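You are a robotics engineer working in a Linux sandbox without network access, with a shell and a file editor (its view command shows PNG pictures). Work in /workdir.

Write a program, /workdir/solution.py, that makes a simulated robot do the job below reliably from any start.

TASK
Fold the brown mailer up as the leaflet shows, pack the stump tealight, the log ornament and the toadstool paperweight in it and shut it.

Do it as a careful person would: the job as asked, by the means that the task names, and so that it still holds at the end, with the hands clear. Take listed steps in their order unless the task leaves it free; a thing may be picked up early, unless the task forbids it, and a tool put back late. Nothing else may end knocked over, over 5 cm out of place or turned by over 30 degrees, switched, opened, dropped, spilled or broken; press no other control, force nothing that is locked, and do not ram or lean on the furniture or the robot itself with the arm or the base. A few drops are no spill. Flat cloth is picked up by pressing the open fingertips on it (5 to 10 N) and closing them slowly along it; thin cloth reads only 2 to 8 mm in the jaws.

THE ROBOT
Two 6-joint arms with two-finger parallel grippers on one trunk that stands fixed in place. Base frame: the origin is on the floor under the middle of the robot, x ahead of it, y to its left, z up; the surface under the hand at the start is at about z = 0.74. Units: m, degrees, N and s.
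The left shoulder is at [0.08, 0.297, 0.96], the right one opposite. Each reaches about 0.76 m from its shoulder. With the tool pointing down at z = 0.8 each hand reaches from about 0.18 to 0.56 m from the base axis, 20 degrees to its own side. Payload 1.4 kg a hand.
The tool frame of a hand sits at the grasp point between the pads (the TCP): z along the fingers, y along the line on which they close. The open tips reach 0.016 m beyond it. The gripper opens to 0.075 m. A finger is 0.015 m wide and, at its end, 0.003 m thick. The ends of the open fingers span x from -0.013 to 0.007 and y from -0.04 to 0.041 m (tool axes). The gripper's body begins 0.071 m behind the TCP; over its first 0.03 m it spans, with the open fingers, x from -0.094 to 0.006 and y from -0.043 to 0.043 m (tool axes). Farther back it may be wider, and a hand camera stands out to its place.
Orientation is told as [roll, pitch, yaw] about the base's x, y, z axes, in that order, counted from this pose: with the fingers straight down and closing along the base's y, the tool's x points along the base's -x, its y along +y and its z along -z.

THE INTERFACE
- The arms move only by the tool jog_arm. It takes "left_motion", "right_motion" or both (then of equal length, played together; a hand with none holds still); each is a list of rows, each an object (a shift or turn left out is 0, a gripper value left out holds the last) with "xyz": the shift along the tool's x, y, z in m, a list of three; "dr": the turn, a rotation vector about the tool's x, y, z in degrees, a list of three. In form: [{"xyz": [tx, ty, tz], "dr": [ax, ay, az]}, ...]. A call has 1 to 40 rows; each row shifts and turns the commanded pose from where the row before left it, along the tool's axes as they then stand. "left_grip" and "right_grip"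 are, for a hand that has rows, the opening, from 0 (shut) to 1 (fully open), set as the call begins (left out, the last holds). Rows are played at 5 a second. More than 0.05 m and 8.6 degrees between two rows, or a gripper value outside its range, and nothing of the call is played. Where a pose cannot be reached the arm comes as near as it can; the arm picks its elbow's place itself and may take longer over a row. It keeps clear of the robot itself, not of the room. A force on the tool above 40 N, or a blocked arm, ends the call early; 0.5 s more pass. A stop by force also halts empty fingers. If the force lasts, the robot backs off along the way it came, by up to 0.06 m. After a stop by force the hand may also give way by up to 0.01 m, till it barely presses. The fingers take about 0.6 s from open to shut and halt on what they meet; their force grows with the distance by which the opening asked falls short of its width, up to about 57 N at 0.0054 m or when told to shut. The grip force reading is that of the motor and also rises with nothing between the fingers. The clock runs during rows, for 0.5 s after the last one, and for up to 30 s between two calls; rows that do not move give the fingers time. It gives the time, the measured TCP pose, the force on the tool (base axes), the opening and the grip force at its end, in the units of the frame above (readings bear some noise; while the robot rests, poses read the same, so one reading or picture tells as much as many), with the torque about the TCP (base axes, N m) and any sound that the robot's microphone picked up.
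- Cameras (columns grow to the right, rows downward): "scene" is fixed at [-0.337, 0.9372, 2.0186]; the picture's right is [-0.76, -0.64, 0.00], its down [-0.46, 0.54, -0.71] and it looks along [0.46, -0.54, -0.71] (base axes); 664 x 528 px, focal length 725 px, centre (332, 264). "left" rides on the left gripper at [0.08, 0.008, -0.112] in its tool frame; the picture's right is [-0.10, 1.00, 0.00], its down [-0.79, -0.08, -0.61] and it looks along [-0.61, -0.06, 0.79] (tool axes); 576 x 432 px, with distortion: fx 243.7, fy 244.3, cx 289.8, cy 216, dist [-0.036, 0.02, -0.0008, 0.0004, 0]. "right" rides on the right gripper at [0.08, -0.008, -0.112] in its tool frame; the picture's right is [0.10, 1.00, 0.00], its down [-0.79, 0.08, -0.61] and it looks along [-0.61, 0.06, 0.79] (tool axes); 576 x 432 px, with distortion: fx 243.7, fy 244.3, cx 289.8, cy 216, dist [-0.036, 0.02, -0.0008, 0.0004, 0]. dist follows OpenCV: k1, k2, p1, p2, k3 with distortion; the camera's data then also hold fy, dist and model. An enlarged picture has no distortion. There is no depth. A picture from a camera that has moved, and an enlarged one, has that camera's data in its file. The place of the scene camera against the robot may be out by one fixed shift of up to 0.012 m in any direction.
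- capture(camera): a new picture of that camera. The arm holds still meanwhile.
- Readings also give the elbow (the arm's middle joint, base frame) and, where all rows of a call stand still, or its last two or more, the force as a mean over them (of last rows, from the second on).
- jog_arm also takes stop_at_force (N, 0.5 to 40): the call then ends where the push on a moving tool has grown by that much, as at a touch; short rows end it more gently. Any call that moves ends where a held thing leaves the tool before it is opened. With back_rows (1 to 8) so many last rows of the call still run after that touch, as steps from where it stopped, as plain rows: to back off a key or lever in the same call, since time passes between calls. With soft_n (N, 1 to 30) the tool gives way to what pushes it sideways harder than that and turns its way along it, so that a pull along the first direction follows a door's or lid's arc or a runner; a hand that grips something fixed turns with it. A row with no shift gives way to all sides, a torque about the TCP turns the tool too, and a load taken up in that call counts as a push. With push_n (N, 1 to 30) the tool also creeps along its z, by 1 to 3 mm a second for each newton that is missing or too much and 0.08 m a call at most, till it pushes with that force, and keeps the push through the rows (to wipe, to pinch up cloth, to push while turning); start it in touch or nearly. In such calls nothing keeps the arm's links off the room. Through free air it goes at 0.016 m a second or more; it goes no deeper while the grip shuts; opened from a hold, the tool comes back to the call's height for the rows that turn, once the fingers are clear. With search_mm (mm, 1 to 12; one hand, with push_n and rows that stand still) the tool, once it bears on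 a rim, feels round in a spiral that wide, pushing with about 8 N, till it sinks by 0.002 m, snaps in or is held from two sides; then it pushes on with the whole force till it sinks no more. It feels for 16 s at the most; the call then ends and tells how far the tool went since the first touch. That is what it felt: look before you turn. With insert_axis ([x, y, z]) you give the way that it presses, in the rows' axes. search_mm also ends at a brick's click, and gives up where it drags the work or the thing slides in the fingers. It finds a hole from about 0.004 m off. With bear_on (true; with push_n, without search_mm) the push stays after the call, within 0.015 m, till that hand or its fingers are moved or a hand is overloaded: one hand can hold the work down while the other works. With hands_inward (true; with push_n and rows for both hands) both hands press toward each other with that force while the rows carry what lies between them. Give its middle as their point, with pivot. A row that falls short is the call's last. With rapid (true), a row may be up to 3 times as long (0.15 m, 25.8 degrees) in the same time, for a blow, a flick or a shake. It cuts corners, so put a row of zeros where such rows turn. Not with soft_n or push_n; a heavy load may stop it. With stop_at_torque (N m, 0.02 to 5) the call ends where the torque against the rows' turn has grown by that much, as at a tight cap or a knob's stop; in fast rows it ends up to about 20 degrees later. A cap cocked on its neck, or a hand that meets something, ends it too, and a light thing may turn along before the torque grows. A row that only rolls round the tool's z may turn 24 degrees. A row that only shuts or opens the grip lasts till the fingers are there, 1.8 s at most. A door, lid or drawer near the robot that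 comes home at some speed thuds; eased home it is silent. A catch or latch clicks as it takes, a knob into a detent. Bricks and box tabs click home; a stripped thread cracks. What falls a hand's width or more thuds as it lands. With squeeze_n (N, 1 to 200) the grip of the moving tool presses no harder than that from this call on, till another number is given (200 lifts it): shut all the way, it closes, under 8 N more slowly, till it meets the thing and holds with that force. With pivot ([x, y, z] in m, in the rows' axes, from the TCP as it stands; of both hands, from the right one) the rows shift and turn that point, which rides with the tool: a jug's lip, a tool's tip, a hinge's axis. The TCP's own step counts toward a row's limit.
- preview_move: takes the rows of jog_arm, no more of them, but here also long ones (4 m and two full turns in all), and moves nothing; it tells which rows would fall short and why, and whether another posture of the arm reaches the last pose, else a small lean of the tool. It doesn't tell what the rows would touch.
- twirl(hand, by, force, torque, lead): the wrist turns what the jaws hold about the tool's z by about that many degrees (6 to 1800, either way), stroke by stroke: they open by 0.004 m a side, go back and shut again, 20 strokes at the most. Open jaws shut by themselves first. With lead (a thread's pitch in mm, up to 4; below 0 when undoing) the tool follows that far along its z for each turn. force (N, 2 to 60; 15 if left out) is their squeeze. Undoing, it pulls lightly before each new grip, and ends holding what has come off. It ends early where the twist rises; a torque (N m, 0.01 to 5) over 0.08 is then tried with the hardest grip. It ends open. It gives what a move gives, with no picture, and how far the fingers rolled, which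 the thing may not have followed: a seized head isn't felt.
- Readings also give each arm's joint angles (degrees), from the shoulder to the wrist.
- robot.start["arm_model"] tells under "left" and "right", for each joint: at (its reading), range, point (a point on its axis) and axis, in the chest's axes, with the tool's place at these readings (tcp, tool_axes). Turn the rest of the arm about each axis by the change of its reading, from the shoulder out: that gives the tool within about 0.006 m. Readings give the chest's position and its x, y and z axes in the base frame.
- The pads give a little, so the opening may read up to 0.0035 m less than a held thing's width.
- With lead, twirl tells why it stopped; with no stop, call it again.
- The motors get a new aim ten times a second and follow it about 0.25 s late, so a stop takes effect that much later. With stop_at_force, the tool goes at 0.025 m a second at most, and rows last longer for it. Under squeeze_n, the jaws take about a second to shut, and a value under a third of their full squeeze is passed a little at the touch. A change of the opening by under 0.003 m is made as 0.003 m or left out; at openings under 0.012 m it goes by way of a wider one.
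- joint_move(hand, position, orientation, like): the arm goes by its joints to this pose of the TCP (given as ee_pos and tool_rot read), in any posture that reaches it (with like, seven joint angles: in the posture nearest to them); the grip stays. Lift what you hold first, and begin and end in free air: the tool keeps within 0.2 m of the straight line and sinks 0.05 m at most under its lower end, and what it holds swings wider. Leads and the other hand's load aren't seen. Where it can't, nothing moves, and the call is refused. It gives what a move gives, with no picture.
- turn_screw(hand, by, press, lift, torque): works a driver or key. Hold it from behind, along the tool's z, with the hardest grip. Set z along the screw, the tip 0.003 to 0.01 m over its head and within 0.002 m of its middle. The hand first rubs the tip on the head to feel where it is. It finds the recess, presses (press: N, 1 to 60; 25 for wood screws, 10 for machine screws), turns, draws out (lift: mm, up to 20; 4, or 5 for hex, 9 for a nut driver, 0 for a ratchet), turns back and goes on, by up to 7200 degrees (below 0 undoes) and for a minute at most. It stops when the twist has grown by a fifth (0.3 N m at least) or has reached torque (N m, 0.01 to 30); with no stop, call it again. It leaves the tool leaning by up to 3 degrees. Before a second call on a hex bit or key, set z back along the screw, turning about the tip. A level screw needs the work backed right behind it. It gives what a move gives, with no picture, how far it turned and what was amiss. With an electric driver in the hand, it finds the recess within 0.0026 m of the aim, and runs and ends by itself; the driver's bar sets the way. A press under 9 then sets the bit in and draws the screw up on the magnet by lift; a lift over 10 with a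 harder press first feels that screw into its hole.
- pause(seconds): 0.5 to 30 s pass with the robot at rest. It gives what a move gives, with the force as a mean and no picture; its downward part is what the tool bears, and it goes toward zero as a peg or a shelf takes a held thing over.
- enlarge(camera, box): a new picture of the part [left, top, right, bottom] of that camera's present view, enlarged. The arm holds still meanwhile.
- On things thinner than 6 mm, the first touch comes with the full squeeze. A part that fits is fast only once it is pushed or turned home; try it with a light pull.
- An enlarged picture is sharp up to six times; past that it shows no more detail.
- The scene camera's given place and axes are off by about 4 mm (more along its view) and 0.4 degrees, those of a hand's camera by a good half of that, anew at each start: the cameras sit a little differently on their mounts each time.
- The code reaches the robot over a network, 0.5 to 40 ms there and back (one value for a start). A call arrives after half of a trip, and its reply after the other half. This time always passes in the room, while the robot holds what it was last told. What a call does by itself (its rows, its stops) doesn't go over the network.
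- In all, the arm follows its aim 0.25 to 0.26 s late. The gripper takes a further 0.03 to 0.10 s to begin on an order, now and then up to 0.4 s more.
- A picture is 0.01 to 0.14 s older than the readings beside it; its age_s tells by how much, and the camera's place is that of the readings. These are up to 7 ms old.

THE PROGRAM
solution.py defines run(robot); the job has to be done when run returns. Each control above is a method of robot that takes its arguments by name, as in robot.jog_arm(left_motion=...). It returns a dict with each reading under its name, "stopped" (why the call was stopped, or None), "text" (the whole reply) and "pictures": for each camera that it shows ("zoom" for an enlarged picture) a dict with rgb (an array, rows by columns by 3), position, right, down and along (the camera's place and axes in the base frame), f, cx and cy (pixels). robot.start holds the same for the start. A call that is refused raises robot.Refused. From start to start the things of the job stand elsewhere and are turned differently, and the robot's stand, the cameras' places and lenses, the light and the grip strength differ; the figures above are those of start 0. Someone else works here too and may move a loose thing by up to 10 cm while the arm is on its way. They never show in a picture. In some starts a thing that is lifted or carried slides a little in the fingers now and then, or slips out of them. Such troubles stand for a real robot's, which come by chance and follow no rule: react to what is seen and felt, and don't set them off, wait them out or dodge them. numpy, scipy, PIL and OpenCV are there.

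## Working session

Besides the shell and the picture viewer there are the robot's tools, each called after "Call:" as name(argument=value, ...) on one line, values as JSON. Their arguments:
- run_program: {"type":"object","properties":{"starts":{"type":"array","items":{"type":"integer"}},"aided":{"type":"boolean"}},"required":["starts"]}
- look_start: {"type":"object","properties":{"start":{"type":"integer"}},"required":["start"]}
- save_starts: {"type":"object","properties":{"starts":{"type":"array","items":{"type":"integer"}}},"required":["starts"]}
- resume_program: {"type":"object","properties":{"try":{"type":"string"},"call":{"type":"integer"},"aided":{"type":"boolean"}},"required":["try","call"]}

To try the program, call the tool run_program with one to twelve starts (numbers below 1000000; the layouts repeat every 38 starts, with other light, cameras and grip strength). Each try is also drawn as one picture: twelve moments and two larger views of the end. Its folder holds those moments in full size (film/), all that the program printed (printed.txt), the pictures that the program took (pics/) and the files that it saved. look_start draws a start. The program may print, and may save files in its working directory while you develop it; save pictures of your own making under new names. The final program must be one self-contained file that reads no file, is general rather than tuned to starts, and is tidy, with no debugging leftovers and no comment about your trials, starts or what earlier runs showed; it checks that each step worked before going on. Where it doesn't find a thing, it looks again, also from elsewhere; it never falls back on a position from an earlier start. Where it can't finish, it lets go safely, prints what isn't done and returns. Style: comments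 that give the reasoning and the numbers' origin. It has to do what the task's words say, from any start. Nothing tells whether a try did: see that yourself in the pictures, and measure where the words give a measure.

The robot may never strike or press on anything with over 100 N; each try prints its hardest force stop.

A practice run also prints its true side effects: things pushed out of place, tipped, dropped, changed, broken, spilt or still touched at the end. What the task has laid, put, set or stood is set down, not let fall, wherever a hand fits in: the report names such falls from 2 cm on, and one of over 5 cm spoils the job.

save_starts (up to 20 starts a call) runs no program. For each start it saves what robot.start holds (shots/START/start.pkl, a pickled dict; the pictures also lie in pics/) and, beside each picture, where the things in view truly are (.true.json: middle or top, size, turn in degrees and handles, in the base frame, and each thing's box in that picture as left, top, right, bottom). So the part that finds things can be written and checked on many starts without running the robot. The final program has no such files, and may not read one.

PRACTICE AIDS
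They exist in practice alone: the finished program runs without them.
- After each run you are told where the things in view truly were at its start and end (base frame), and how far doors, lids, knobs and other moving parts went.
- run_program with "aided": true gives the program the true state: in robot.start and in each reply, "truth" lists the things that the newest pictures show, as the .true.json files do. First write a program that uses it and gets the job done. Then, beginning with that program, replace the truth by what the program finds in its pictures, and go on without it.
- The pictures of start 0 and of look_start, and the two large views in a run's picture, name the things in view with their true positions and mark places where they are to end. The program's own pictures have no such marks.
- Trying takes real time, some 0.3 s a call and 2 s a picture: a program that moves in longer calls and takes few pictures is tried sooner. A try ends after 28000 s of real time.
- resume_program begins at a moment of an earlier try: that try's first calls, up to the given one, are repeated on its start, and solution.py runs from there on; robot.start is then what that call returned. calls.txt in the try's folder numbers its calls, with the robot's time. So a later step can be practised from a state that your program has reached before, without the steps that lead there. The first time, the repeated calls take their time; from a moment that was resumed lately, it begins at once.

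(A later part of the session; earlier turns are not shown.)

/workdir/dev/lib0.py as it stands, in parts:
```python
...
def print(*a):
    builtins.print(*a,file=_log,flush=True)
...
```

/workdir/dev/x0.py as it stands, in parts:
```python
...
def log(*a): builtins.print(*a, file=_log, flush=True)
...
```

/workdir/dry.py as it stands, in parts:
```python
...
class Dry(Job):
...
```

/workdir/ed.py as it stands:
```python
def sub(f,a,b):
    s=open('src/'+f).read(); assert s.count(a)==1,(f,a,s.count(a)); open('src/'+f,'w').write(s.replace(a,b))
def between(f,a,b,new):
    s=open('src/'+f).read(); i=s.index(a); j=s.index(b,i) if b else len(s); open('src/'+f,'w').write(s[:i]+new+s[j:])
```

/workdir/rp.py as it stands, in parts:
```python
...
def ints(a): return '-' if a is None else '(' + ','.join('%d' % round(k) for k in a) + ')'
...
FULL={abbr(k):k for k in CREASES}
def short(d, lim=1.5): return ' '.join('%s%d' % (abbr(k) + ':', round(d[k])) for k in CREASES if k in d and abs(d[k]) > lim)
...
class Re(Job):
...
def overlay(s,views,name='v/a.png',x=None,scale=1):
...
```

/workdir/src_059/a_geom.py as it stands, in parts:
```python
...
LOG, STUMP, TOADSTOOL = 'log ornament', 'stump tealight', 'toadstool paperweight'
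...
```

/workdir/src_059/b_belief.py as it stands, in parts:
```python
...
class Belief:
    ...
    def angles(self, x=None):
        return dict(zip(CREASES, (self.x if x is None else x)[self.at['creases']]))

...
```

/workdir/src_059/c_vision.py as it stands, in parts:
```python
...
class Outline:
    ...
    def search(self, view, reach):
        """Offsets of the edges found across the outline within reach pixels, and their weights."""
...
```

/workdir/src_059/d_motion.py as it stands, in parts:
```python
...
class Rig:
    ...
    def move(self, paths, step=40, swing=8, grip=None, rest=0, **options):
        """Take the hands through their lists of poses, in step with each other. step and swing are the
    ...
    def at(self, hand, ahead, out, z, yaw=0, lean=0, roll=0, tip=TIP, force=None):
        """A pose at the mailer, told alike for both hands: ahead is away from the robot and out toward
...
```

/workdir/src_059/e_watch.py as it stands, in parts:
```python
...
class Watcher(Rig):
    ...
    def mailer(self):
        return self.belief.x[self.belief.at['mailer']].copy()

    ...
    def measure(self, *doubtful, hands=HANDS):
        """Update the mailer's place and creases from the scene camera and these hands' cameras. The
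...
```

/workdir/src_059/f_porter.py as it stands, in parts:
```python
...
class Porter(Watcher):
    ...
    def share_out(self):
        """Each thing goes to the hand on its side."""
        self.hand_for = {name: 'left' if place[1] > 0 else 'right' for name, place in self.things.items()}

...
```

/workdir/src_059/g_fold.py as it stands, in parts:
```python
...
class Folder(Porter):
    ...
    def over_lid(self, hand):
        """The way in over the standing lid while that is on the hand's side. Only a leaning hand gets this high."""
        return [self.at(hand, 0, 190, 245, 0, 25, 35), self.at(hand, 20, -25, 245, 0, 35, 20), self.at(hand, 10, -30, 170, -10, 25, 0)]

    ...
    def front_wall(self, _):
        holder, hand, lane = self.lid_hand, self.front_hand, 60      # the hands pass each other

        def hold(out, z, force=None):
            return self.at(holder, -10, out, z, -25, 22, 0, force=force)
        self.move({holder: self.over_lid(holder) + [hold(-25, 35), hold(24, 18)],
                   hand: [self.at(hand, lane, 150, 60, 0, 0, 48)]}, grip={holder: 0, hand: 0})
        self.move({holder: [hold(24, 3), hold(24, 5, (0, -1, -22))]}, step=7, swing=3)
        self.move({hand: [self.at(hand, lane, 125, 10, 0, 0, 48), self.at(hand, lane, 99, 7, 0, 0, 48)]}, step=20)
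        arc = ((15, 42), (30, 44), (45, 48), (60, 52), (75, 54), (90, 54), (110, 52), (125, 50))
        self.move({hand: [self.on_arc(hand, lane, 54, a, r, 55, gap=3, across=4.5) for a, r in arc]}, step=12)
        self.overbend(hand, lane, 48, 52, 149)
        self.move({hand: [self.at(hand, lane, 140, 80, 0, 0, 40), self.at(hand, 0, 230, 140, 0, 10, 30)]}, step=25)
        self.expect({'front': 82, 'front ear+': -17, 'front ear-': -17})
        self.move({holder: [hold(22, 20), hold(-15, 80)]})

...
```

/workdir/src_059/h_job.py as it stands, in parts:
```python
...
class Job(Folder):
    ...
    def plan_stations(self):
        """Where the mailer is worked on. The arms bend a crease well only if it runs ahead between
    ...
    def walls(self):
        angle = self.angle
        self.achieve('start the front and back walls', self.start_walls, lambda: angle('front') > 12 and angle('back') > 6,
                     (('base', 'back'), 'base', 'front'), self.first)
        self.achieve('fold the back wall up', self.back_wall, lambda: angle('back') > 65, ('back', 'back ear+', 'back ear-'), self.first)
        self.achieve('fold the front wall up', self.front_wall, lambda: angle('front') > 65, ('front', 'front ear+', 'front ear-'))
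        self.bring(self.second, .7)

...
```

```bash
cd /workdir && grep -B8 -A75 -m1 "#298" runs/059_start14/log.txt | grep -vE "stand_by|withdraw|clamped" | cut -c1-230 | sed -E 's/(fe|be|o|t|i)\+:-?[0-9]+ ?//g; s/^ +[0-9]+s //; s/F:90 //' | head -70; cat rp.py vw.py | head -70
```

```text
press_side:290 L (32,95,22)>(33,80,27) F(0,4,-1) w44.1 | fe-:90 be-:90 o-:90 t-:99 i-:50 (436,-8,-90,0)
press_side:291 L (32,95,22)>(35,86,28) F(2,-1,-3) w10.1 | fe-:90 be-:90 o-:90 t-:69 i-:111 (437,-8,-91,0)
press_side:292 L (-43,145,-64)>(30,87,18) F(9,-6,-28) w9.7 | fe-:90 be-:90 o-:90 t-:69 i-:111 (437,-8,-91,0)
press_side:293 L (-43,145,-64)>(30,87,18) F(7,-4,-27) w9.7 | fe-:90 be-:90 o-:90 t-:70 i-:110 (437,-8,-91,0)
press_side:294 L (-50,149,-69)>(30,87,17) F(8,-5,-28) w10.1 | fe-:90 be-:90 o-:90 t-:70 i-:110 (437,-8,-91,0)
press_side:295 L (-56,154,-73)>(30,87,17) F(8,-5,-29) w10.1 | fe-:90 be-:90 o-:90 t-:71 i-:109 (437,-8,-91,0)
press_side:296 L (-63,158,-78)>(28,88,16) F(9,-5,-31) w10.1 | fe-:90 be-:90 o-:90 t-:71 i-:109 (437,-8,-91,0)
press_side:297 L (-69,163,-82)>(28,88,15) F(10,-5,-33) w10.1 | fe-:90 be-:90 o-:90 t-:72 i-:108 (437,-8,-91,0)
!! #298 jog_arm 5 stopped in row 3 (left hand): the force on the tool passed its limit at 40 N (the readings are from after the stop); the commanded pose is now the measured one
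press_side:299 L (38,83,29)>(38,83,29) F(1,-2,0) w9.4 | fe-:90 be-:90 o-:90 t-:70 i-:110 (440,-10,-90,0)
!! WITHDRAW ['lock_side:1762', 'press_side:1729', 'move:2098', 'move:844']
SEE 309  0.55 0.60 0.55 card97 (431,-4,-90) moved (5,-2,-1) o-=47/50 | err i-:-6
TRY roll the inner walls down 1 311
roll_side:316 L (0,126,45)>(2,127,46) F(0,-1,0) w44.5 | fe-:88 be-:88 o-:50 t-:54 i-:63 (438,-8,-90,0)
roll_side:317 L (-5,71,68)>(-1,78,62) F(0,-2,2) w44.5 | fe-:90 be-:90 o-:90 t-:54 i-:63 (438,-8,-90,0)
roll_side:318 L (35,47,38)>(27,68,28) F(1,-1,0) w42.1 | B:88 fe-:90 be-:90 o-:90 t-:66 i-:75 (439,-9,-91,0)
press_side:319 L (32,95,22)>(31,89,22) F(1,1,-1) w42.1 | fe-:89 be-:89 o-:89 t-:71 i-:92 (439,-9,-91,0)
press_side:320 L (32,95,22)>(32,86,22) F(2,-1,-2) w9.7 | fe-:90 be-:90 o-:90 t-:65 i-:115 (440,-9,-92,0)
press_side:321 L (-46,144,-66)>(27,87,12) F(6,-4,-26) w9.4 | fe-:90 be-:90 o-:90 t-:67 i-:113 (440,-9,-91,0)
press_side:322 L (-46,144,-66)>(27,87,12) F(5,-3,-26) w9.4 | fe-:90 be-:90 o-:90 t-:67 i-:113 (440,-9,-91,0)
press_side:323 L (-53,149,-71)>(27,88,12) F(7,-4,-28) w9.7 | fe-:90 be-:90 o-:90 t-:68 i-:112 (440,-9,-91,0)
press_side:324 L (-60,153,-76)>(26,88,11) F(6,-4,-31) w9.7 | fe-:90 be-:90 o-:90 t-:69 i-:111 (440,-10,-91,0)
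press_side:325 L (-67,158,-81)>(25,88,10) F(7,-4,-32) w9.7 | fe-:90 be-:90 o-:90 t-:69 i-:111 (440,-10,-91,0)
press_side:326 L (-74,162,-85)>(24,89,9) F(7,-5,-34) w9.7 | fe-:90 be-:90 o-:90 t-:70 i-:110 (440,-10,-91,0)
press_side:327 L (21,101,1)>(33,86,21) F(6,-3,-9) w9.7 | fe-:90 be-:90 o-:90 t-:70 i-:110 (441,-10,-92,0)
press_side:328 L (21,101,1)>(34,86,21) F(2,-1,-4) w29.6 | fe-:90 be-:90 o-:90 t-:77 i-:102 (441,-10,-91,0)
press_side:329 L (-40,190,140)>(-40,190,141) F(4,0,0) w29.6 | B:88 fe-:90 i-:102 (441,-10,-91,0)
SEE 334  0.50 0.44 0.54 card98 (432,-6,-91) moved (2,-2,0) o-=89/90 | err t-:-19 i-:-60
TRY roll the inner walls down 2 336
roll_side:341 L (0,126,45)>(0,127,47) F(1,0,-2) w43.7 | fe-:90 be-:90 o-:90 t-:77 i-:102 (440,-9,-91,0)
roll_side:342 L (-5,71,68)>(-2,79,61) F(-1,-1,1) w44.1 | fe-:90 be-:90 o-:90 t-:78 i-:102 (440,-9,-91,0)
!! #343 jog_arm 11 heard: click, click
roll_side:343 L (34,47,38)>(26,68,27) F(3,-4,-3) w44.1 | B:89 fe-:90 be-:90 o-:90 t-:80 i-:100 (440,-10,-91,0)
press_side:344 L (32,95,22)>(33,92,24) F(0,1,0) w43.7 | fe-:90 be-:90 o-:90 t-:80 i-:100 (440,-10,-91,0)
press_side:345 L (32,95,22)>(33,87,23) F(1,-1,-2) w10.1 | fe-:90 be-:90 o-:90 t-:79 i-:101 (441,-10,-92,0)
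press_side:346 L (-47,144,-68)>(27,87,12) F(9,-6,-28) w9.7 | fe-:90 be-:90 o-:90 t-:79 i-:101 (441,-10,-92,0)
press_side:347 L (-47,144,-68)>(28,88,12) F(8,-5,-26) w9.7 | fe-:90 be-:90 o-:90 t-:79 i-:101 (441,-10,-92,0)
press_side:348 L (-54,149,-73)>(28,88,12) F(9,-5,-27) w9.7 | fe-:90 be-:90 o-:90 t-:79 i-:101 (441,-10,-92,0)
press_side:349 L (-61,153,-77)>(28,88,11) F(7,-5,-28) w9.7 | fe-:90 be-:90 o-:90 t-:79 i-:101 (441,-10,-92,0)
press_side:350 L (-68,157,-82)>(27,89,10) F(7,-5,-29) w9.7 | fe-:90 be-:90 o-:90 t-:79 i-:101 (442,-10,-92,0)
press_side:351 L (-75,162,-86)>(26,89,9) F(8,-5,-32) w9.7 | fe-:90 be-:90 o-:90 t-:79 i-:101 (442,-10,-92,0)
press_side:352 L (-82,166,-90)>(25,90,9) F(8,-4,-34) w10.5 | fe-:90 be-:90 o-:90 t-:82 i-:98 (442,-11,-92,0)
press_side:353 L (21,101,1)>(34,88,21) F(4,-2,-6) w10.9 | fe-:90 be-:90 o-:90 t-:82 i-:98 (442,-11,-92,0)
press_side:354 L (21,101,1)>(34,89,20) F(3,0,-5) w30.0 | fe-:90 be-:90 o-:90 t-:82 i-:97 (442,-11,-92,0)
press_side:355 L (-40,190,140)>(-40,190,141) F(2,-1,0) w30.0 | B:89 fe-:90 (442,-10,-92,0)
SEE 360  0.52 0.43 0.51 card97 (435,-7,-91) moved (2,-1,-1) o-=89/90 | err t-:-26 i-:-55
MARK contents 362 555s
PACK stump tealight (538,369,0)
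travel:363 L (96,378,69)>(98,375,73) F(-3,-1,0) w74.5 | be-:90 (442,-10,-91,0)
take:365 L (93,381,28)>(94,379,31) F(1,0,-1) w74.5 | be-:90 o-:90 (442,-10,-91,0) s(544,369,750,-152,0) l(409,358,750,127,0)
take:366 L (93,381,28)>(92,382,28) F(-1,-1,0) w74.5 | be-:90 o-:90 (442,-10,-91,0) s(544,369,750,-152,0) l(409,358,750,127,0)
take:367 L (93,381,4)>(92,382,4) F(1,0,-1) w74.5 | B:89 be-:90 (442,-10,-91,0) s(544,369,750,-152,0) l(409,358,750,127,0)
take:368 L (93,381,4)>(93,382,3) F(1,0,0) w48.8 | B:89 be-:90 (442,-10,-91,0) s(545,372,750,-153,0) l(409,358,750,127,0)
pack:369 L (93,381,34)>(88,381,24) F(1,0,1) w48.8 | be-:90 o-:90 (442,-10,-91,0) s(539,371,770,-153,2) l(409,358,750,127,0)
pack:370 L (-10,185,83)>(-12,185,78) F(1,-1,2) w48.8 | B:89 fe-:90 be-:90 o-:90 t-:82 i-:97 (442,-10,-91,0) s(435,177,825,-154,1) l(409,358,750,127,0)
pack:371 L (-4,42,81)>(-6,41,80) F(3,-3,0) w48.8 | B:89 fe-:90 be-:90 o-:90 t-:82 i-:97 (442,-10,-91,0) s(437,33,827,-155,1) l(409,358,750,127,0)
pack:372 L (3,42,35)>(1,42,34) F(1,-1,0) w48.8 | B:89 fe-:90 be-:90 o-:90 t-:82 i-:97 (442,-10,-91,0) s(444,34,781,-154,8) l(409,358,750,127,0)
set_down:373 L (3,42,15)>(3,41,16) F(0,0,1) w48.8 | B:89 fe-:90 be-:90 o-:90 t-:82 i-:97 (442,-10,-91,0) s(445,33,763,-154,8) l(409,358,750,127,0)
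set_down:374 L (3,42,8)>(2,41,10) F(0,-1,-2) w48.8 | B:89 fe-:90 be-:90 o-:90 t-:82 i-:97 (442,-10,-91,0) s(445,33,757,-154,8) l(409,358,750,127,0)
set_down:375 L (3,42,8)>(3,42,11) F(1,-1,-1) w52.6 | B:89 fe-:90 be-:90 o-:90 t-:82 i-:97 (442,-11,-91,0) s(445,34,753,-154,0) l(409,358,750,127,0)
set_down:376 L (3,42,94)>(3,42,90) F(0,-1,1) w52.6 | B:89 fe-:90 be-:90 o-:90 t-:82 i-:97 (442,-11,-91,0) s(445,35,753,-156,0) l(409,358,750,127,0)
"""Replay of saved views."""
import sys,glob,pickle,re,builtins,time,os
for f in sorted(glob.glob('/workdir/src/*.py')): exec(open(f).read())
np.set_printoptions(precision=1,suppress=True,linewidth=200)
def ints(a): return '-' if a is None else '(' + ','.join('%d' % round(k) for k in a) + ')'
def abbr(k): return k.replace('front ear', 'fe').replace('back ear', 'be').replace('outer', 'o').replace('inner', 'i').replace('top', 't').replace('wing', 'w').replace('front', 'F').replace('back', 'B')
FULL={abbr(k):k for k in CREASES}
def short(d, lim=1.5): return ' '.join('%s%d' % (abbr(k) + ':', round(d[k])) for k in CREASES if k in d and abs(d[k]) > lim)
def load(run,n):
    d=pickle.load(open('%s/view%03d.pkl'%(run,n),'rb')); v=View.__new__(View); v.__dict__.update(d['view']); v.rgb=cv2.imdecode(v.rgb,cv2.IMREAD_UNCHANGED)
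    colour=v.rgb.astype(np.float32); v.warmth=colour[...,0]-colour[...,2]; sm=cv2.GaussianBlur(colour,(0,0),1.5)+4; v.hue=np.log(sm[...,0]/sm[...,2]); v.call=n
    return v,d
def true_mailer(r):
    for t in r.get('truth', []):
        if t['name'] == 'brown mailer': return np.array([t['centre'][0] * 1000, t['centre'][1] * 1000, t['yaw'], t['tilt']])
class Re(Job):
    def __init__(s,run,n):
        s.run=run; s.n=n; v,d=load(run,n); st=pickle.loads(d['state']); s.belief=Belief(); s.belief.__dict__.update(st.pop('belief')); s.__dict__.update(st); s.reply=d['reply']; s.truth=d['angles']; s.tt=d['things']; s.shares=''; s.tm=true_mailer(d['reply'])
    def scene_box(s,*a): return None
    def look(s,camera,box=None):
        v,d=load(s.run,s.n); assert v.name==camera,(v.name,camera); s.n+=1; s.truth=d['angles']; s.tt=d['things']; return v
    def observe(s,view,*a,**k):
        sh=super().observe(view,*a,**k); s.shares+=' %.2f'%sh; return sh
def sees(run):
    """(call, hands, doubtful names) of each measure"""
    out=[]
    for l in open(run+'/log.txt'):
        if l.startswith('SEE'):
            n=int(l.split()[1]); k=len(re.findall(r' \d\.\d\d',l.split('(')[0]))
            names=[FULL[a] for a in re.findall(r'(\S+)=-?\d+/',l)]
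            out.append((n,[load(run,n+i)[0].name for i in range(1,k)],names))
    return out
def overlay(s,views,name='v/a.png',x=None,scale=1):
    ims=[]; b=s.belief; x=b.x if x is None else x
    for v in views:
        im=np.clip(v.rgb.astype(np.float32)*(200/np.percentile(v.rgb,97)),0,255).astype(np.uint8)[...,::-1].copy(); im=cv2.resize(im,None,fx=scale,fy=scale)
        o=Outline(b,v,x)
        for p in o.uv: cv2.circle(im,(int(p[0]*scale),int(p[1]*scale)),1,(0,255,0),-1)
        ims.append(im)
    h=max(i.shape[0] for i in ims); cv2.imwrite(name,np.hstack([np.pad(i,((0,h-i.shape[0]),(0,0),(0,0))) for i in ims]))
"""vw.py RUN n... : overlays the outline before (red) and after (green) the update on saved views -> v/a.png"""
import sys,glob,pickle
for f in sorted(glob.glob('/workdir/src/*.py')): exec(open(f).read())
exec(open('/workdir/dev/x0.py').read().replace("_log = open('log.txt', 'w')","_log = sys.stdout"))
def load(path):
    d=pickle.load(open(path,'rb')); v=View.__new__(View); v.__dict__.update(d['view']); c=v.rgb.astype(np.float32); v.warmth=c[...,0]-c[...,2]
    sm=cv2.GaussianBlur(c,(0,0),1.5)+4; v.hue=np.log(sm[...,0]/sm[...,2]); b=Belief(); b.x,b.P=d['x'].copy(),d['P'].copy(); return v,b,d
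def rig(b):
    s=Job.__new__(Job); s.belief=b; s.rng=np.random.default_rng(0); return s
def draw(v,b,xs,gain=1.3):
    im=(255*np.clip(v.rgb/255.*gain,0,1)**.8).astype(np.uint8)[...,::-1].copy()
    for x,col in xs:
        for u in Outline(b,v,x).uv: cv2.circle(im,(int(u[0]*4),int(u[1]*4)),4,col,-1,cv2.LINE_AA,2)
    return cv2.resize(im,(600,int(600*im.shape[0]/im.shape[1])),interpolation=cv2.INTER_AREA)
def sheet(ims,cols=3,out='/workdir/v/a.png'):
    H=max(i.shape[0] for i in ims); ims=[np.pad(i,((0,H-i.shape[0]),(0,0),(0,0))) for i in ims]
    while len(ims)%cols: ims.append(ims[0]*0)
    cv2.imwrite(out,np.vstack([np.hstack(ims[k:k+cols]) for k in range(0,len(ims),cols)]))
if __name__=='__main__':
    run=glob.glob('/workdir/runs/'+sys.argv[1]+'*')[0]; ims=[]
    for n in sys.argv[2:]:
        v,b,d=load('%s/view%03d.pkl'%(run,int(n))); x0=b.x.copy(); s=rig(b); sh=s.observe(v)
        print(n,'%.2f'%sh,b.x[b.at['mailer']],short(b.angles()),'| true',true_mailer(d['reply']),short(true_angles(d['reply'])))
        ims.append(draw(v,b,[(x0,(0,0,255)),(s.last_fit[3],(0,255,0))]))
    sheet(ims,min(3,len(ims)))
```

```bash
cd /workdir && cat > t12.py <<'E'
import sys,glob,re
for d in sorted(glob.glob('runs/%s_start*'%sys.argv[1])):
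    out=[];cur=None;click=False
    for l in open(d+'/log.txt'):
        if 'heard' in l and 'click' in l: click=True
        if '40 N' in l and cur is not None: cur.append('STOP')
        m=re.search(r'(press_side|press_ridge|leave_ridge):\d+ (\w) .*F\((-?\d+),(-?\d+),(-?\d+)\) w([\d.]+)',l)
        if m:
            e='+' if m[2]=='R' else '-'
            t=re.search(r' t\%s:(\d+)'%e,l)
            if cur is None: cur=[m[2]]
            if m[1]=='press_side': cur.append('%s%s/%d/%.0f'%('*' if click else '',t[1] if t else '?',-int(m[5]),float(m[6])))
            else: cur.append('r%s'%(t[1] if t else '?'))
            click=False
        elif cur and re.match(r'  \d',l): out.append(' '.join(cur)); cur=None
        if 'MARK contents' in l: break
    for o in out: print(d[9:],o)
E
python3 t12.py 059
```

```text
start12 R 72/1/44 66/4/11 66/30/10 72/26/11 73/27/12 73/28/12 74/30/12 75/32/12 78/33/12 79/35/12 *80/6/12 79/5/30 ?/-1/30 r79 r79 r79 r79 r85 r83 r83
start12 L 97/1/44 69/3/11 69/30/10 *84/28/12 85/6/12 85/5/30 85/0/30 r85 r85 r85 r94 r92 r92
start14 R 82/-2/44 68/4/11 68/28/10 *84/25/12 84/1/12 84/3/30 ?/-1/30 r84 r84 r84 r85 r84 r84
start14 L 99/1/44 69/3/10 69/28/10 70/27/10 70/28/10 71/29/10 71/31/10 72/33/10 STOP 70/0/9
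start14 L 71/1/42 65/2/10 67/26/9 67/26/9 68/28/10 69/31/10 69/32/10 70/34/10 70/9/10 77/4/30 ?/0/30
start14 L *80/0/44 79/2/10 79/28/10 79/26/10 79/27/10 79/28/10 79/29/10 79/32/10 82/34/10 82/6/11 82/5/30 ?/0/30
start17 R 87/2/44 68/3/11 68/31/10 *80/26/12 80/8/12 79/4/30 ?/-1/30 r79 r79 r79 r79 r79 r87 r86 r86
start17 L 95/2/44 68/2/10 69/30/10 69/29/10 69/31/10 70/30/10 *94/30/11 94/6/11 93/4/30 ?/1/30 r93 r93 r93 r94 r93 r93
start2 R 98/-1/44 69/3/10 70/28/10 70/29/10 *88/25/12 88/4/12 88/4/30 ?/-2/30 r88 r88 r88 r88 r94 r93 r93
start2 L 98/-1/44 69/3/10 69/27/10 69/28/10 70/29/10 *89/27/11 90/8/11 89/4/30 89/-1/30 r89 r89 r89 r90 r89 r89
start20 R 95/2/44 69/3/11 70/26/11 *86/23/12 86/6/12 86/3/30 ?/0/30 r86 r86 r86 r86 r87 r86 r86
start20 L 87/0/44 68/4/11 69/26/10 69/27/10 69/28/10 *85/30/11 86/6/11 85/4/30 ?/0/30 r85 r85 r85 r90 r89 r89
start23 R 88/0/45 69/4/11 69/29/10 *84/25/12 85/5/12 84/3/30 ?/-2/30 r84 r84 r84 r86 r84 r84
start23 L 98/1/44 69/3/10 69/30/10 *85/24/12 85/4/12 85/3/30 ?/0/30 r85 r85 r85 r85 r93 r92 r92
start30 R 92/2/44 68/3/11 68/29/10 *82/23/12 82/7/12 82/3/30 ?/-1/30 r82 r82 r82 r82 r82 r87 r86 r86
start30 L 99/0/44 69/3/11 69/29/10 STOP *84/1/10
start32 R 91/1/42 69/3/10 69/29/10 *83/24/11 83/4/12 82/4/29 82/-2/29 r82 r82 r82 r86 r85 r85
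start32 L 98/2/44 70/3/10 70/28/11 *87/25/12 87/3/12 87/3/30 87/0/30 r87 r87 r87 r87 r94 r93 r93
start37 R 86/4/44 68/2/11 68/29/11 *84/24/12 84/5/12 84/3/30 84/0/30 r84 r84 r84 r84 r88 r88 r88
start37 L 98/0/44 68/3/10 69/29/10 *86/25/12 86/6/12 86/4/29 ?/0/30 r85 r85 r85 r85 r85 r85 r85 r85
start6 R 84/0/44 67/3/10 68/29/10 *81/27/12 81/6/12 81/5/30 ?/0/30 r81 r81 r81 r89 r88 r88
start6 L 98/0/44 69/2/10 69/30/10 *82/26/12 83/4/11 83/3/30 ?/-2/30 r83 r83 r83 r83 r94 r93 r93
```

```bash
cd /workdir && cat > t13.py <<'E'
exec(open('rp.py').read())
run='runs/'+sys.argv[1]; n=int(sys.argv[2])
s=Re(run,n); views,share=s.measure(*[FULL[k] for k in sys.argv[3:]])
print(s.shares,share,ints(s.mailer),short(s.belief.angles()),'\ntrue',short(s.truth))
overlay(s,views)
E
python3 t13.py 059_start37 484 lid tuck; grep -E "press_lid" runs/059_start*/log.txt | sed -E 's/\|.*(lid:[0-9]+).*/\1/' | awk 'NR%3==2' | cut -c6-110
```

```text
 0.92 0.52 0.47 0.9886223 (424,6,-90) F:91 B:94 lid:80 tuck:95 fe+:82 be+:80 w+:93 o+:88 t+:93 i+:95 fe-:85 be-:84 w-:93 o-:88 t-:87 i-:89 
true F:89 B:91 lid:91 tuck:88 fe+:90 be+:90 w+:96 o+:90 t+:88 i+:92 fe-:90 be-:90 w-:95 o-:90 t-:88 i-:91
059_start12/log.txt:  715s press_lid:469 R (-48,31,33)>(-30,15,59) F(-1,0,-10) w0.0 lid:91
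059_start14/log.txt:  772s press_lid:510 R (-48,31,32)>(-29,13,58) F(0,0,-8) w0.0 lid:91
059_start17/log.txt:  740s press_lid:512 R (-48,31,32)>(-30,13,58) F(0,-1,-8) w0.0 lid:91
059_start2/log.txt:  718s press_lid:489 R (-48,31,32)>(-28,16,59) F(-1,0,-11) w0.0 lid:91
059_start20/log.txt:  735s press_lid:492 R (-49,30,32)>(-30,12,59) F(1,-1,-7) w0.0 lid:91
059_start23/log.txt:  668s press_lid:444 R (-48,31,32)>(-29,12,59) F(0,0,-8) w0.0 lid:91
059_start30/log.txt:  665s press_lid:450 R (-48,30,33)>(-29,14,59) F(0,-1,-8) w0.0 lid:91
059_start32/log.txt:  660s press_lid:432 R (-49,30,33)>(-30,14,60) F(-1,0,-7) w0.0 lid:91
059_start37/log.txt:  700s press_lid:474 R (-48,31,32)>(-32,13,59) F(-2,-2,-7) w0.0 lid:91
059_start37/log.txt:  711s press_lid:481 R (-48,31,32)>(-33,14,58) F(-1,1,-7) w0.0 lid:91
059_start37/log.txt:  721s press_lid:488 R (-48,31,32)>(-32,14,58) F(-1,0,-8) w0.0 lid:92
059_start37/log.txt:  731s press_lid:495 R (-48,31,32)>(-31,14,58) F(0,-1,-6) w0.0 lid:92
059_start6/log.txt:  790s press_lid:535 R (-48,31,32)>(-29,14,58) F(-1,0,-8) w0.0 lid:91
```

View /workdir/v/a.png

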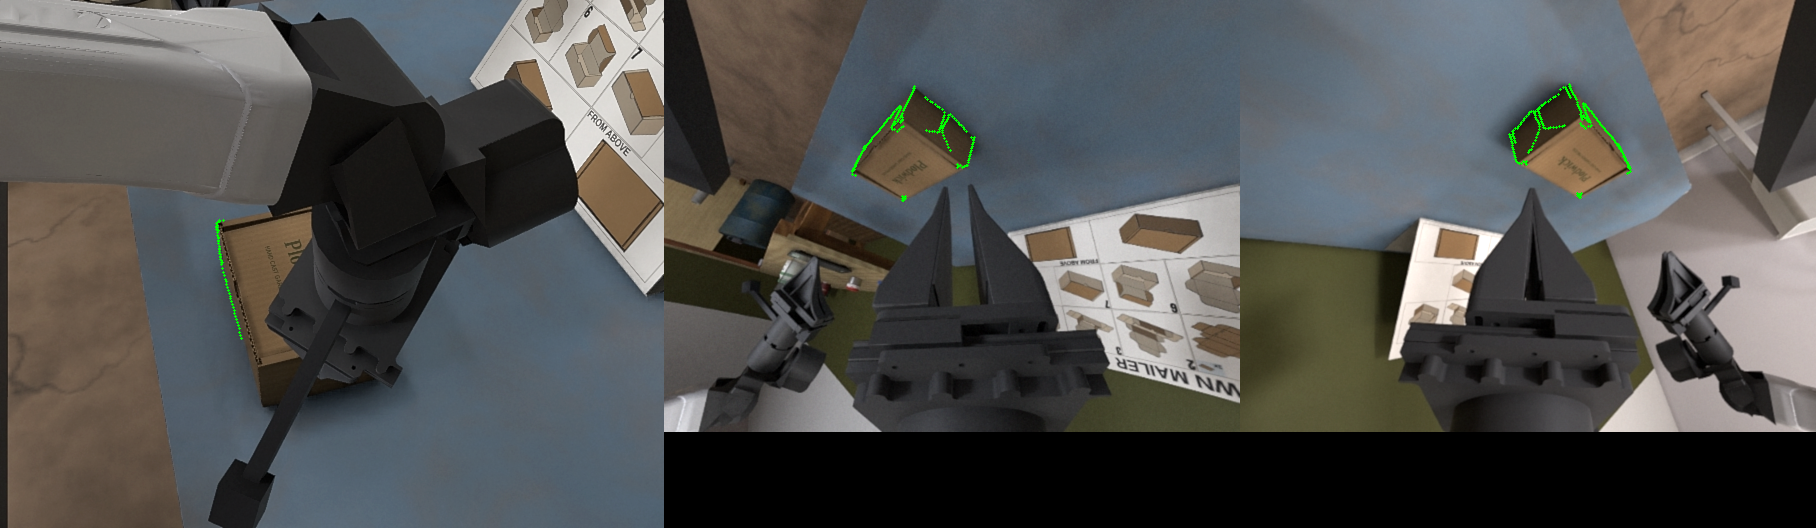

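```bash
cd /workdir && cat dry.py t1.py t10.py | head -150
```

```text
"""Dry run: an exact robot; reports joint margins and clearances of every move."""
import sys,glob,builtins,json
exec(open('/workdir/col.py').read().split("if __name__")[0])
for f in sorted(glob.glob('/workdir/src/*.py'))[1:]: exec(open(f).read())
def ints(a): return '-' if a is None else '(' + ','.join('%d' % round(k) for k in a) + ')'
def panel_pieces(b):
    return {n:(np.c_[PANELS[n][3],np.zeros(len(PANELS[n][3]))]@R.T+t,1.5) for n,(R,t,_) in b.panels(b.x).items()}
class Dry(Job):
    lim=dict(joint=3,card=3,table=15,chest=20,arms=40,things=5); skip=(); cards=True
    def __init__(s,x,y,yaw,angles={},things={},edge=200,foot=700):
        s.belief=b=Belief(); b.x[:]=0; b.x[b.at['mailer']]=x,y,yaw; s.set(angles); s.things={k:np.array(v,float) for k,v in things.items()}
        s.goal={h:(np.array([300,400*SIDE[h],950.]),attitude(0)) for h in HANDS}; s.w={h:0 for h in HANDS}; s.t=0; s.n=0; s.trim={h:np.zeros(3) for h in HANDS}
        s.reply={'time':0,'stopped':None,'text':''}; s.robot=s; s.clicks=0; s.lost=set(); s.packed=set(); s.held=s.taken=None
        s.table=np.pad(rim(np.array([(edge,-540),(900,-540),(900,650),(edge,650)],float),20)[0],((0,0),(0,1)),constant_values=TABLE)
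        s.rear=np.where(abs(GRID[0,:,1])<180,foot,900.)
    def set(s,angles):
        for k,v in angles.items(): s.belief.x[s.belief.index(k)]=v
    def pose(s,h): return s.goal[h]
    def opening(s,h): return s.w[h] or 6
    def force(s,h): return np.zeros(3)
    def look(s,*a): s.t+=.1
    def measure(s,*a,**k): return [],1
    def settle(s,*h): pass
    def note_things(s,v): return list(s.things)
    def pinch(s,h,sq,lo,hi,rest=5): s.w[h]=(lo+hi)/2; s.t+=.7+.2*rest; s.clicks+=lo==6
    def still_holding(s,n): pass
    def take(s,name,g): s.held=name; return super().take(name,g)
    def move(s,paths,step=40,swing=8,grip=None,rest=0,**o):
        s.w.update(grip or {}); s.clicks+=o.get('squeeze_n')==10; rep={}; s.t+=.7+.2*rest
        def note(k,v,what):
            if k not in rep or v<rep[k][0]: rep[k]=(v,what)
        P=panel_pieces(s.belief); P={k:v for k,v in P.items() if not k.startswith(s.skip or '#')}
        T={k[:3]:(laid(SHAPES[k],v),0) for k,v in s.things.items() if k!=s.held}
        for k in range(max([len(p) for p in paths.values()],default=0)):
            legs={h:(s.goal[h],paths[h][k] if k<len(paths.get(h,())) else s.goal[h]) for h in HANDS}
            s.t+=.2*max(1,np.ceil(max(max(np.linalg.norm(b[0]-a[0])/step,np.linalg.norm(turn_vector(a[1].T@b[1]))/swing) for a,b in legs.values())-.01))
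            n=int(max(max(np.linalg.norm(b[0]-a[0])/25,np.linalg.norm(turn_vector(a[1].T@b[1]))/10) for a,b in legs.values()))+1
            for i in range(n):
                A={}
                for h,(a,b) in legs.items():
                    p,R=blend(a,b,(i+1)/n); J=joints(h,p,R); tag='%s%d'%(h[0],k)
                    if J is None: note('joint',-99,tag); continue
                    A[h]=arm_pieces(h,p,R,s.w[h])
                    if h not in paths: continue
                    m=np.minimum(J[0]-JOINT_RANGE[:,0],JOINT_RANGE[:,1]-J[0]); note('joint',m.min(),tag+' J%d'%(m.argmin()+1))
                    if s.cards: d,pa,pb=nearest(A[h],P,skip=('tip+','tip-')); note('card',d,'%s %s/%s'%(tag,pa,pb))
                    if T: d,pa,pb=nearest(A[h],T); note('things',d,'%s %s/%s'%(tag,pa,pb))
                    for nm,(v,r) in A[h].items():
                        if nm in('upper','fore'): continue
                        if not nm.startswith('tip'): note('table',v[:,2].min()-r-TABLE,tag+' '+nm)
                        note('chest',off_chest(v)-r,tag+' '+nm)
                if len(A)==2 and s.cards:
                    d,pa,pb=nearest(A['left'],A['right']); note('arms',d,'%d %s/%s'%(k,pa,pb))
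            for h in HANDS: s.goal[h]=legs[h][1]
        f=sys._getframe(1); f=f.f_back if f.f_code.co_name in('steer','brace') else f
        bad=['%s %.0f (%s)'%(k,v,w) for k,(v,w) in rep.items() if v<s.lim[k]]
        if bad: builtins.print('%s:%d'%(f.f_code.co_name,f.f_lineno),'; '.join(bad))
# commands under load lie beyond the true pose; the dry run checks the true poses
pressing=lambda hand,pose,point,force: pose
exec(open('dry.py').read())
s=Dry(400,20,float(sys.argv[1]),things={LOG:(420,380,30),STUMP:(330,330,0),TOADSTOOL:(420,-350,0)},foot=float(sys.argv[2]))
s.share_out(); s.plan_stations(); print(s.first,s.second); s.survey(); s.bring(s.first,.4)
for st in s.STEPS[1:int(sys.argv[3])]:
    print('==',st,round(s.t)); getattr(s,st)()
print(s.t)
exec(open('dry.py').read())
from multiprocessing import Pool
import io,contextlib
def one(c):
    s=Dry(*c,{'back':84,'front':82},things={LOG:(420,380,30),STUMP:(330,330,0),TOADSTOOL:(420,-350,0)})
    s.lim=dict(joint=0,card=-99,table=10,chest=15,arms=30,things=-99)
    s.share_out(); s.plan_stations(); s.second=np.array(c,float)
    b=io.StringIO()
    with contextlib.redirect_stdout(b):
        for st in s.STEPS[2:]: getattr(s,st)()
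    o={}
    for l in b.getvalue().split('\n'):
        for m in __import__('re').finditer(r'(\w+) (-?\d+) \((.*?)\)',l):
            k=l.split(':')[0]+' '+m[1]; o[k]=min(o.get(k,(99,)),(int(m[2]),m[3]))
    return c,' | '.join('%s %d %s'%(k,*v) for k,v in o.items())
with Pool(8) as p:
    for c,t in p.map(one,[(450,0,-90),(440,35,-81),(440,-35,-81),(395,0,-90),(400,35,-99),(400,-35,-99),(420,0,-99),(420,35,-90)]): print(c,t)
```

```bash
cd /workdir && cat > t14.py <<'E'
exec(open('dry.py').read())
from multiprocessing import Pool
import io,contextlib,re
def one(c):
    s=Dry(*c,{},things={LOG:(420,480,30),STUMP:(330,430,0),TOADSTOOL:(420,-450,0)})
    s.lim=dict(joint=2,card=-99,table=10,chest=32,arms=30,things=-99)
    s.share_out(); s.plan_stations(); s.first=np.array(c,float); s.second=np.array([420,0,-90.]); s.clear_way=lambda st:None
    b=io.StringIO()
    with contextlib.redirect_stdout(b):
        s.walls()
    return c,' | '.join(b.getvalue().strip().split('\n'))
with Pool(8) as p:
    for c,t in p.map(one,[(347,-19,-3),(335,-35,0),(350,-35,0),(370,-35,0),(390,-35,0),(410,-35,0),(410,-10,8),(420,-55,-8)]): print(c,t,'\n')
E
python3 t14.py; grep -h "^PLAN" runs/05[89]_start*/log.txt | cut -c1-100; grep -h -m1 -A1 "TRY start the" runs/05[89]_start*/log.txt | grep start_walls | sed -E 's/.*\| *//' | tr '\n' ' '
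```

```text
(347, -19, -3) catch_edge:170 chest 30 (r0 cam) | catch_edge:171 chest 31 (r0 cam) | start_walls:193 chest 32 (r0 cam) | start_walls:200 chest 24 (r0 cam) | start_walls:201 chest 24 (r0 cam) | start_walls:204 chest 26 (r0 cam) | start_walls:206 chest 26 (r0 cam) | start_walls:208 chest 24 (r0 cam) | stand_by:54 chest 24 (r0 cam) | front_wall:244 chest 13 (l3 cam) | front_wall:246 chest 15 (l0 cam) | front_wall:253 chest 15 (l0 cam) 

(335, -35, 0) catch_edge:169 chest 32 (r2 cam) | catch_edge:170 chest 28 (r0 cam) | catch_edge:171 chest 28 (r0 cam) | start_walls:193 chest 28 (r0 cam) | start_walls:200 chest 25 (r0 cam) | start_walls:201 chest 25 (r0 cam) | start_walls:204 chest 25 (r0 cam) | start_walls:206 chest 25 (r0 cam) | start_walls:208 chest 25 (r0 cam) | stand_by:54 chest 25 (r0 cam) | front_wall:244 chest 4 (l4 cam) | front_wall:246 chest 4 (l0 cam) | front_wall:253 chest 4 (l0 cam) 

(350, -35, 0) front_wall:244 chest 19 (l4 cam) | front_wall:246 chest 19 (l0 cam) | front_wall:253 chest 19 (l0 cam) 

(370, -35, 0)  

(390, -35, 0)  

(410, -35, 0)  

(410, -10, 8)  

(420, -55, -8)  

PLAN [ 425.   35. -180.] [420.   0. -90.] foot [905. 905. 905. 905. 820. 815. 810.] table y -485.0 7
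PLAN [ 390.   35. -180.] [420.   0. -90.] foot [905. 740. 740. 735. 730. 905. 905.] table y -685.0 5
PLAN [390. -35.   0.] [420.   0. -90.] foot [905. 905. 730. 705. 700. 705. 720.] table y -585.0 620.
PLAN [ 390.   35. -180.] [420.   0. -90.] foot [905. 905. 905. 705. 685. 660. 635.] table y -495.0 7
PLAN [390. -35.   0.] [420.   0. -90.] foot [715. 720. 735. 745. 905. 905. 905.] table y -645.0 555.
PLAN [ 350.   35. -180.] [420.   0. -90.] foot [885. 890. 635. 605. 560. 525. 890.] table y -635.0 5
PLAN [ 435.   35. -180.] [425.   0. -90.] foot [905. 745. 755. 765. 780. 860. 905.] table y -535.0 6
PLAN [ 390.   35. -180.] [420.   0. -90.] foot [905. 905. 760. 755. 755. 755. 905.] table y -605.0 6
PLAN [ 360.   35. -180.] [420.   0. -90.] foot [830. 830. 600. 605. 610. 610. 830.] table y -495.0 7
PLAN [385. -35.   0.] [420.   0. -90.] foot [890. 660. 650. 635. 620. 890. 890.] table y -595.0 615.
PLAN [425. -35.   0.] [420.   0. -90.] foot [905. 905. 780. 785. 785. 790. 905.] table y -640.0 574.
PLAN [ 390.   35. -180.] [420.   0. -90.] foot [905. 905. 720. 720. 720. 725. 905.] table y -485.0 7
PLAN [390. -35.   0.] [420.   0. -90.] foot [870. 875. 640. 640. 635. 630. 880.] table y -490.0 700.
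PLAN [ 390.   35. -180.] [420.   0. -90.] foot [905. 735. 735. 730. 725. 905. 905.] table y -690.0 5
PLAN [390. -35.   0.] [420.   0. -90.] foot [905. 905. 725. 700. 700. 705. 725.] table y -585.0 620.
PLAN [ 390.   35. -180.] [420.   0. -90.] foot [885. 665. 670. 675. 670. 890. 885.] table y -590.0 6
PLAN [390. -35.   0.] [420.   0. -90.] foot [905. 755. 750. 740. 720. 905. 905.] table y -600.0 605.
PLAN [390. -35.   0.] [420.   0. -90.] foot [905. 790. 780. 775. 765. 905. 905.] table y -555.0 655.
PLAN [ 390.   35. -180.] [420.   0. -90.] foot [905. 905. 905. 780. 775. 775. 770.] table y -544.861
PLAN [350. -35.   0.] [420.   0. -90.] foot [840. 570. 580. 600. 610. 845. 840.] table y -545.0 660.
PLAN [370. -35.   0.] [420.   0. -90.] foot [850. 600. 605. 615. 625. 845. 845.] table y -705.0 510.
(435,28,-179,0) (406,34,174,0) (389,-33,-4,0) (383,34,-176,0) (387,-30,-4,0) (347,24,-178,0) (442,31,177,0) (389,29,-171,0) (363,34,-178,0) (388,-40,5,0) (451,-37,5,0) (396,51,178,0) (407,36,173,0) (397,-33,-6,0) (397,37,177,0) (405,-25,-8,0) (397,-24,3,0) (396,35,-178,0) (343,-17,-3,0) (362,-34,-4,0) 
```

```bash
cd /workdir && python3 - <<'E'
exec(open('ed.py').read())
sub('g_fold','''        return [self.at(hand, 0, 190, 245, 0, 25, 35), self.at(hand, 20, -25, 245, 0, 35, 20), self.at(hand, 10, -30, 170, -10, 25, 0)]''',
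'''        ahead = np.clip(390 - self.mailer[0], -50, 25)      # keeps to the middle of the arm's reach
        return [self.at(hand, ahead, 190, 245, 0, 25, 35), self.at(hand, ahead + 20, -25, 245, 0, 35, 20),
                self.at(hand, ahead + 10, -30, 170, -10, 25, 0)]''')
sub('g_fold','''            return self.at(holder, -10, out, z, -25, 22, 0, force=force)
        self.move({holder: self.over_lid''','''            return self.at(holder, -10, out, z, -25, lean, 0, force=force)
        self.move({holder: self.over_lid''')
sub('g_fold','''lane = self.lid_hand, self.front_hand, 60      # the hands pass each other
''','''lane = self.lid_hand, self.front_hand, 60      # the hands pass each other
        lean = np.interp(self.mailer[0], (335, 380), (8, 22))       # close in, that keeps the camera off the chest
''')
E
sed -i 's/card=-99,table=10,chest=32/card=2,table=10,chest=24/; s/\[(347,-19,-3).*\])/[(347,-19,-3),(335,-35,0),(350,-35,0),(370,-35,0),(390,-35,0),(451,-37,5),(455,-20,-7),(345,-55,7)])/' t14.py; python3 t14.py
```

```text
(347, -19, -3) start_walls:200 chest 24 (r0 cam) | start_walls:208 chest 24 (r0 cam) | stand_by:54 chest 24 (r0 cam) | back_wall:228 card -2 (r0 root-/front) | front_wall:244 card -2 (l4 plate/lid); chest 13 (l3 cam) | front_wall:246 card -2 (l0 plate/lid); chest 15 (l0 cam) | front_wall:253 card -2 (l0 plate/lid); chest 15 (l0 cam) | shift_box:151 card -6 (l11 stick/lid) 

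(335, -35, 0) back_wall:228 card -2 (r0 root-/front) | front_wall:244 card -2 (l4 plate/lid); chest 4 (l4 cam) | front_wall:246 card -2 (l0 plate/lid); chest 4 (l0 cam) | front_wall:253 card -2 (l0 plate/lid); chest 4 (l0 cam) | shift_box:151 card -6 (l10 stick/lid) 

(350, -35, 0) back_wall:228 card -2 (r0 root-/front) | front_wall:244 card -2 (l4 plate/lid); chest 19 (l4 cam) | front_wall:246 card -2 (l0 plate/lid); chest 19 (l0 cam) | front_wall:253 card -2 (l0 plate/lid); chest 19 (l0 cam) | shift_box:151 card -6 (l10 stick/lid) 

(370, -35, 0) back_wall:228 card -2 (r0 root-/front) | front_wall:244 card -2 (l4 plate/lid) | front_wall:246 card -2 (l0 plate/lid) | front_wall:253 card -2 (l0 plate/lid) | shift_box:151 card -6 (l10 stick/lid) 

(390, -35, 0) back_wall:228 card -2 (r0 root-/front) | front_wall:244 card -2 (l4 plate/lid) | front_wall:246 card -2 (l0 plate/lid) | front_wall:253 card -2 (l0 plate/lid) | shift_box:151 card -6 (l8 stick/wing-) 

(451, -37, 5) back_wall:228 card -2 (r0 root-/front) | front_wall:244 joint -99 (l2); card -2 (l4 plate/lid) | front_wall:246 card -2 (l0 plate/lid) | front_wall:253 card -2 (l0 plate/lid) | stand_by:54 joint -99 (l0) | shift_box:148 joint -99 (l2) | shift_box:151 card -30 (l17 j6/tuck) 

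(455, -20, -7) back_wall:228 card -2 (r0 root-/front) | back_wall:229 joint -99 (l0) | front_wall:244 card -2 (l4 plate/lid) | front_wall:246 card -2 (l0 plate/lid) | front_wall:253 card -2 (l0 plate/lid) | shift_box:151 card -2 (l12 plate/lid) 

(345, -55, 7) back_wall:228 card -2 (r0 root-/front) | back_wall:229 chest 16 (l1 cam) | back_wall:231 chest 22 (l0 cam) | front_wall:244 card -2 (l4 plate/lid); chest 17 (l4 cam) | front_wall:246 card -2 (l0 plate/lid); chest 17 (l0 cam) | front_wall:253 card -2 (l0 plate/lid); chest 18 (l0 cam) | shift_box:151 card -6 (l10 stick/lid) 
Traceback (most recent call last):
  File "<stdin>", line 2, in <module>
  File "<string>", line 2, in sub
FileNotFoundError: [Errno 2] No such file or directory: 'src/g_fold'
```

```bash
cd /workdir && cat ed.py && python3 - <<'E'
exec(open('ed.py').read())
sub('g_fold.py','''        return [self.at(hand, 0, 190, 245, 0, 25, 35), self.at(hand, 20, -25, 245, 0, 35, 20), self.at(hand, 10, -30, 170, -10, 25, 0)]''',
'''        ahead = np.clip(390 - self.mailer[0], -50, 25)      # keeps to the middle of the arm's reach
        return [self.at(hand, ahead, 190, 245, 0, 25, 35), self.at(hand, ahead + 20, -25, 245, 0, 35, 20),
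                self.at(hand, ahead + 10, -30, 170, -10, 25, 0)]''')
sub('g_fold.py','''            return self.at(holder, -10, out, z, -25, 22, 0, force=force)
        self.move({holder: self.over_lid''','''            return self.at(holder, -10, out, z, -25, lean, 0, force=force)
        self.move({holder: self.over_lid''')
sub('g_fold.py','''lane = self.lid_hand, self.front_hand, 60      # the hands pass each other
''','''lane = self.lid_hand, self.front_hand, 60      # the hands pass each other
        lean = np.interp(self.mailer[0], (335, 380), (8, 22))       # close in, that keeps the camera off the chest
''')
E
python3 t14.py | sed -E 's/back_wall:[0-9]+ card -2 \(r0 root-.front\) \| //; s/shift_box:153 card[^|]*//'
```

```text
def sub(f,a,b):
    s=open('src/'+f).read(); assert s.count(a)==1,(f,a,s.count(a)); open('src/'+f,'w').write(s.replace(a,b))
def between(f,a,b,new):
    s=open('src/'+f).read(); i=s.index(a); j=s.index(b,i) if b else len(s); open('src/'+f,'w').write(s[:i]+new+s[j:])
(347, -19, -3) start_walls:202 chest 24 (r0 cam) | start_walls:210 chest 24 (r0 cam) | stand_by:56 chest 24 (r0 cam) | front_wall:247 card -2 (l4 plate/lid) | front_wall:249 card -2 (l0 plate/lid) | front_wall:256 card -2 (l0 root+/lid) | 

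(335, -35, 0) front_wall:247 card -2 (l4 plate/lid) | front_wall:249 card -2 (l0 plate/lid) | front_wall:256 card -2 (l0 root+/lid) | 

(350, -35, 0) front_wall:247 card -2 (l4 plate/lid) | front_wall:249 card -2 (l0 plate/lid) | front_wall:256 card -2 (l0 root+/lid) | 

(370, -35, 0) front_wall:247 card -2 (l4 plate/lid) | front_wall:249 card -2 (l0 plate/lid) | front_wall:256 card -2 (l0 root+/lid) | 

(390, -35, 0) front_wall:247 card -2 (l4 plate/lid) | front_wall:249 card -2 (l0 plate/lid) | front_wall:256 card -2 (l0 plate/lid) | 

(451, -37, 5) front_wall:247 card -2 (l4 plate/lid) | front_wall:249 card -2 (l0 plate/lid) | front_wall:256 card -2 (l0 plate/lid) | 

(455, -20, -7) back_wall:231 joint -99 (l0) | front_wall:247 card -2 (l4 plate/lid) | front_wall:249 card -2 (l0 plate/lid) | front_wall:256 card -2 (l0 plate/lid) | 

(345, -55, 7) back_wall:231 chest 16 (l1 cam) | back_wall:233 chest 22 (l0 cam) | front_wall:247 card -2 (l4 plate/lid) | front_wall:249 card -2 (l0 plate/lid) | overbend:221 arms 27 (1 j5/plate) | front_wall:256 card -2 (l0 root+/lid) | 
```

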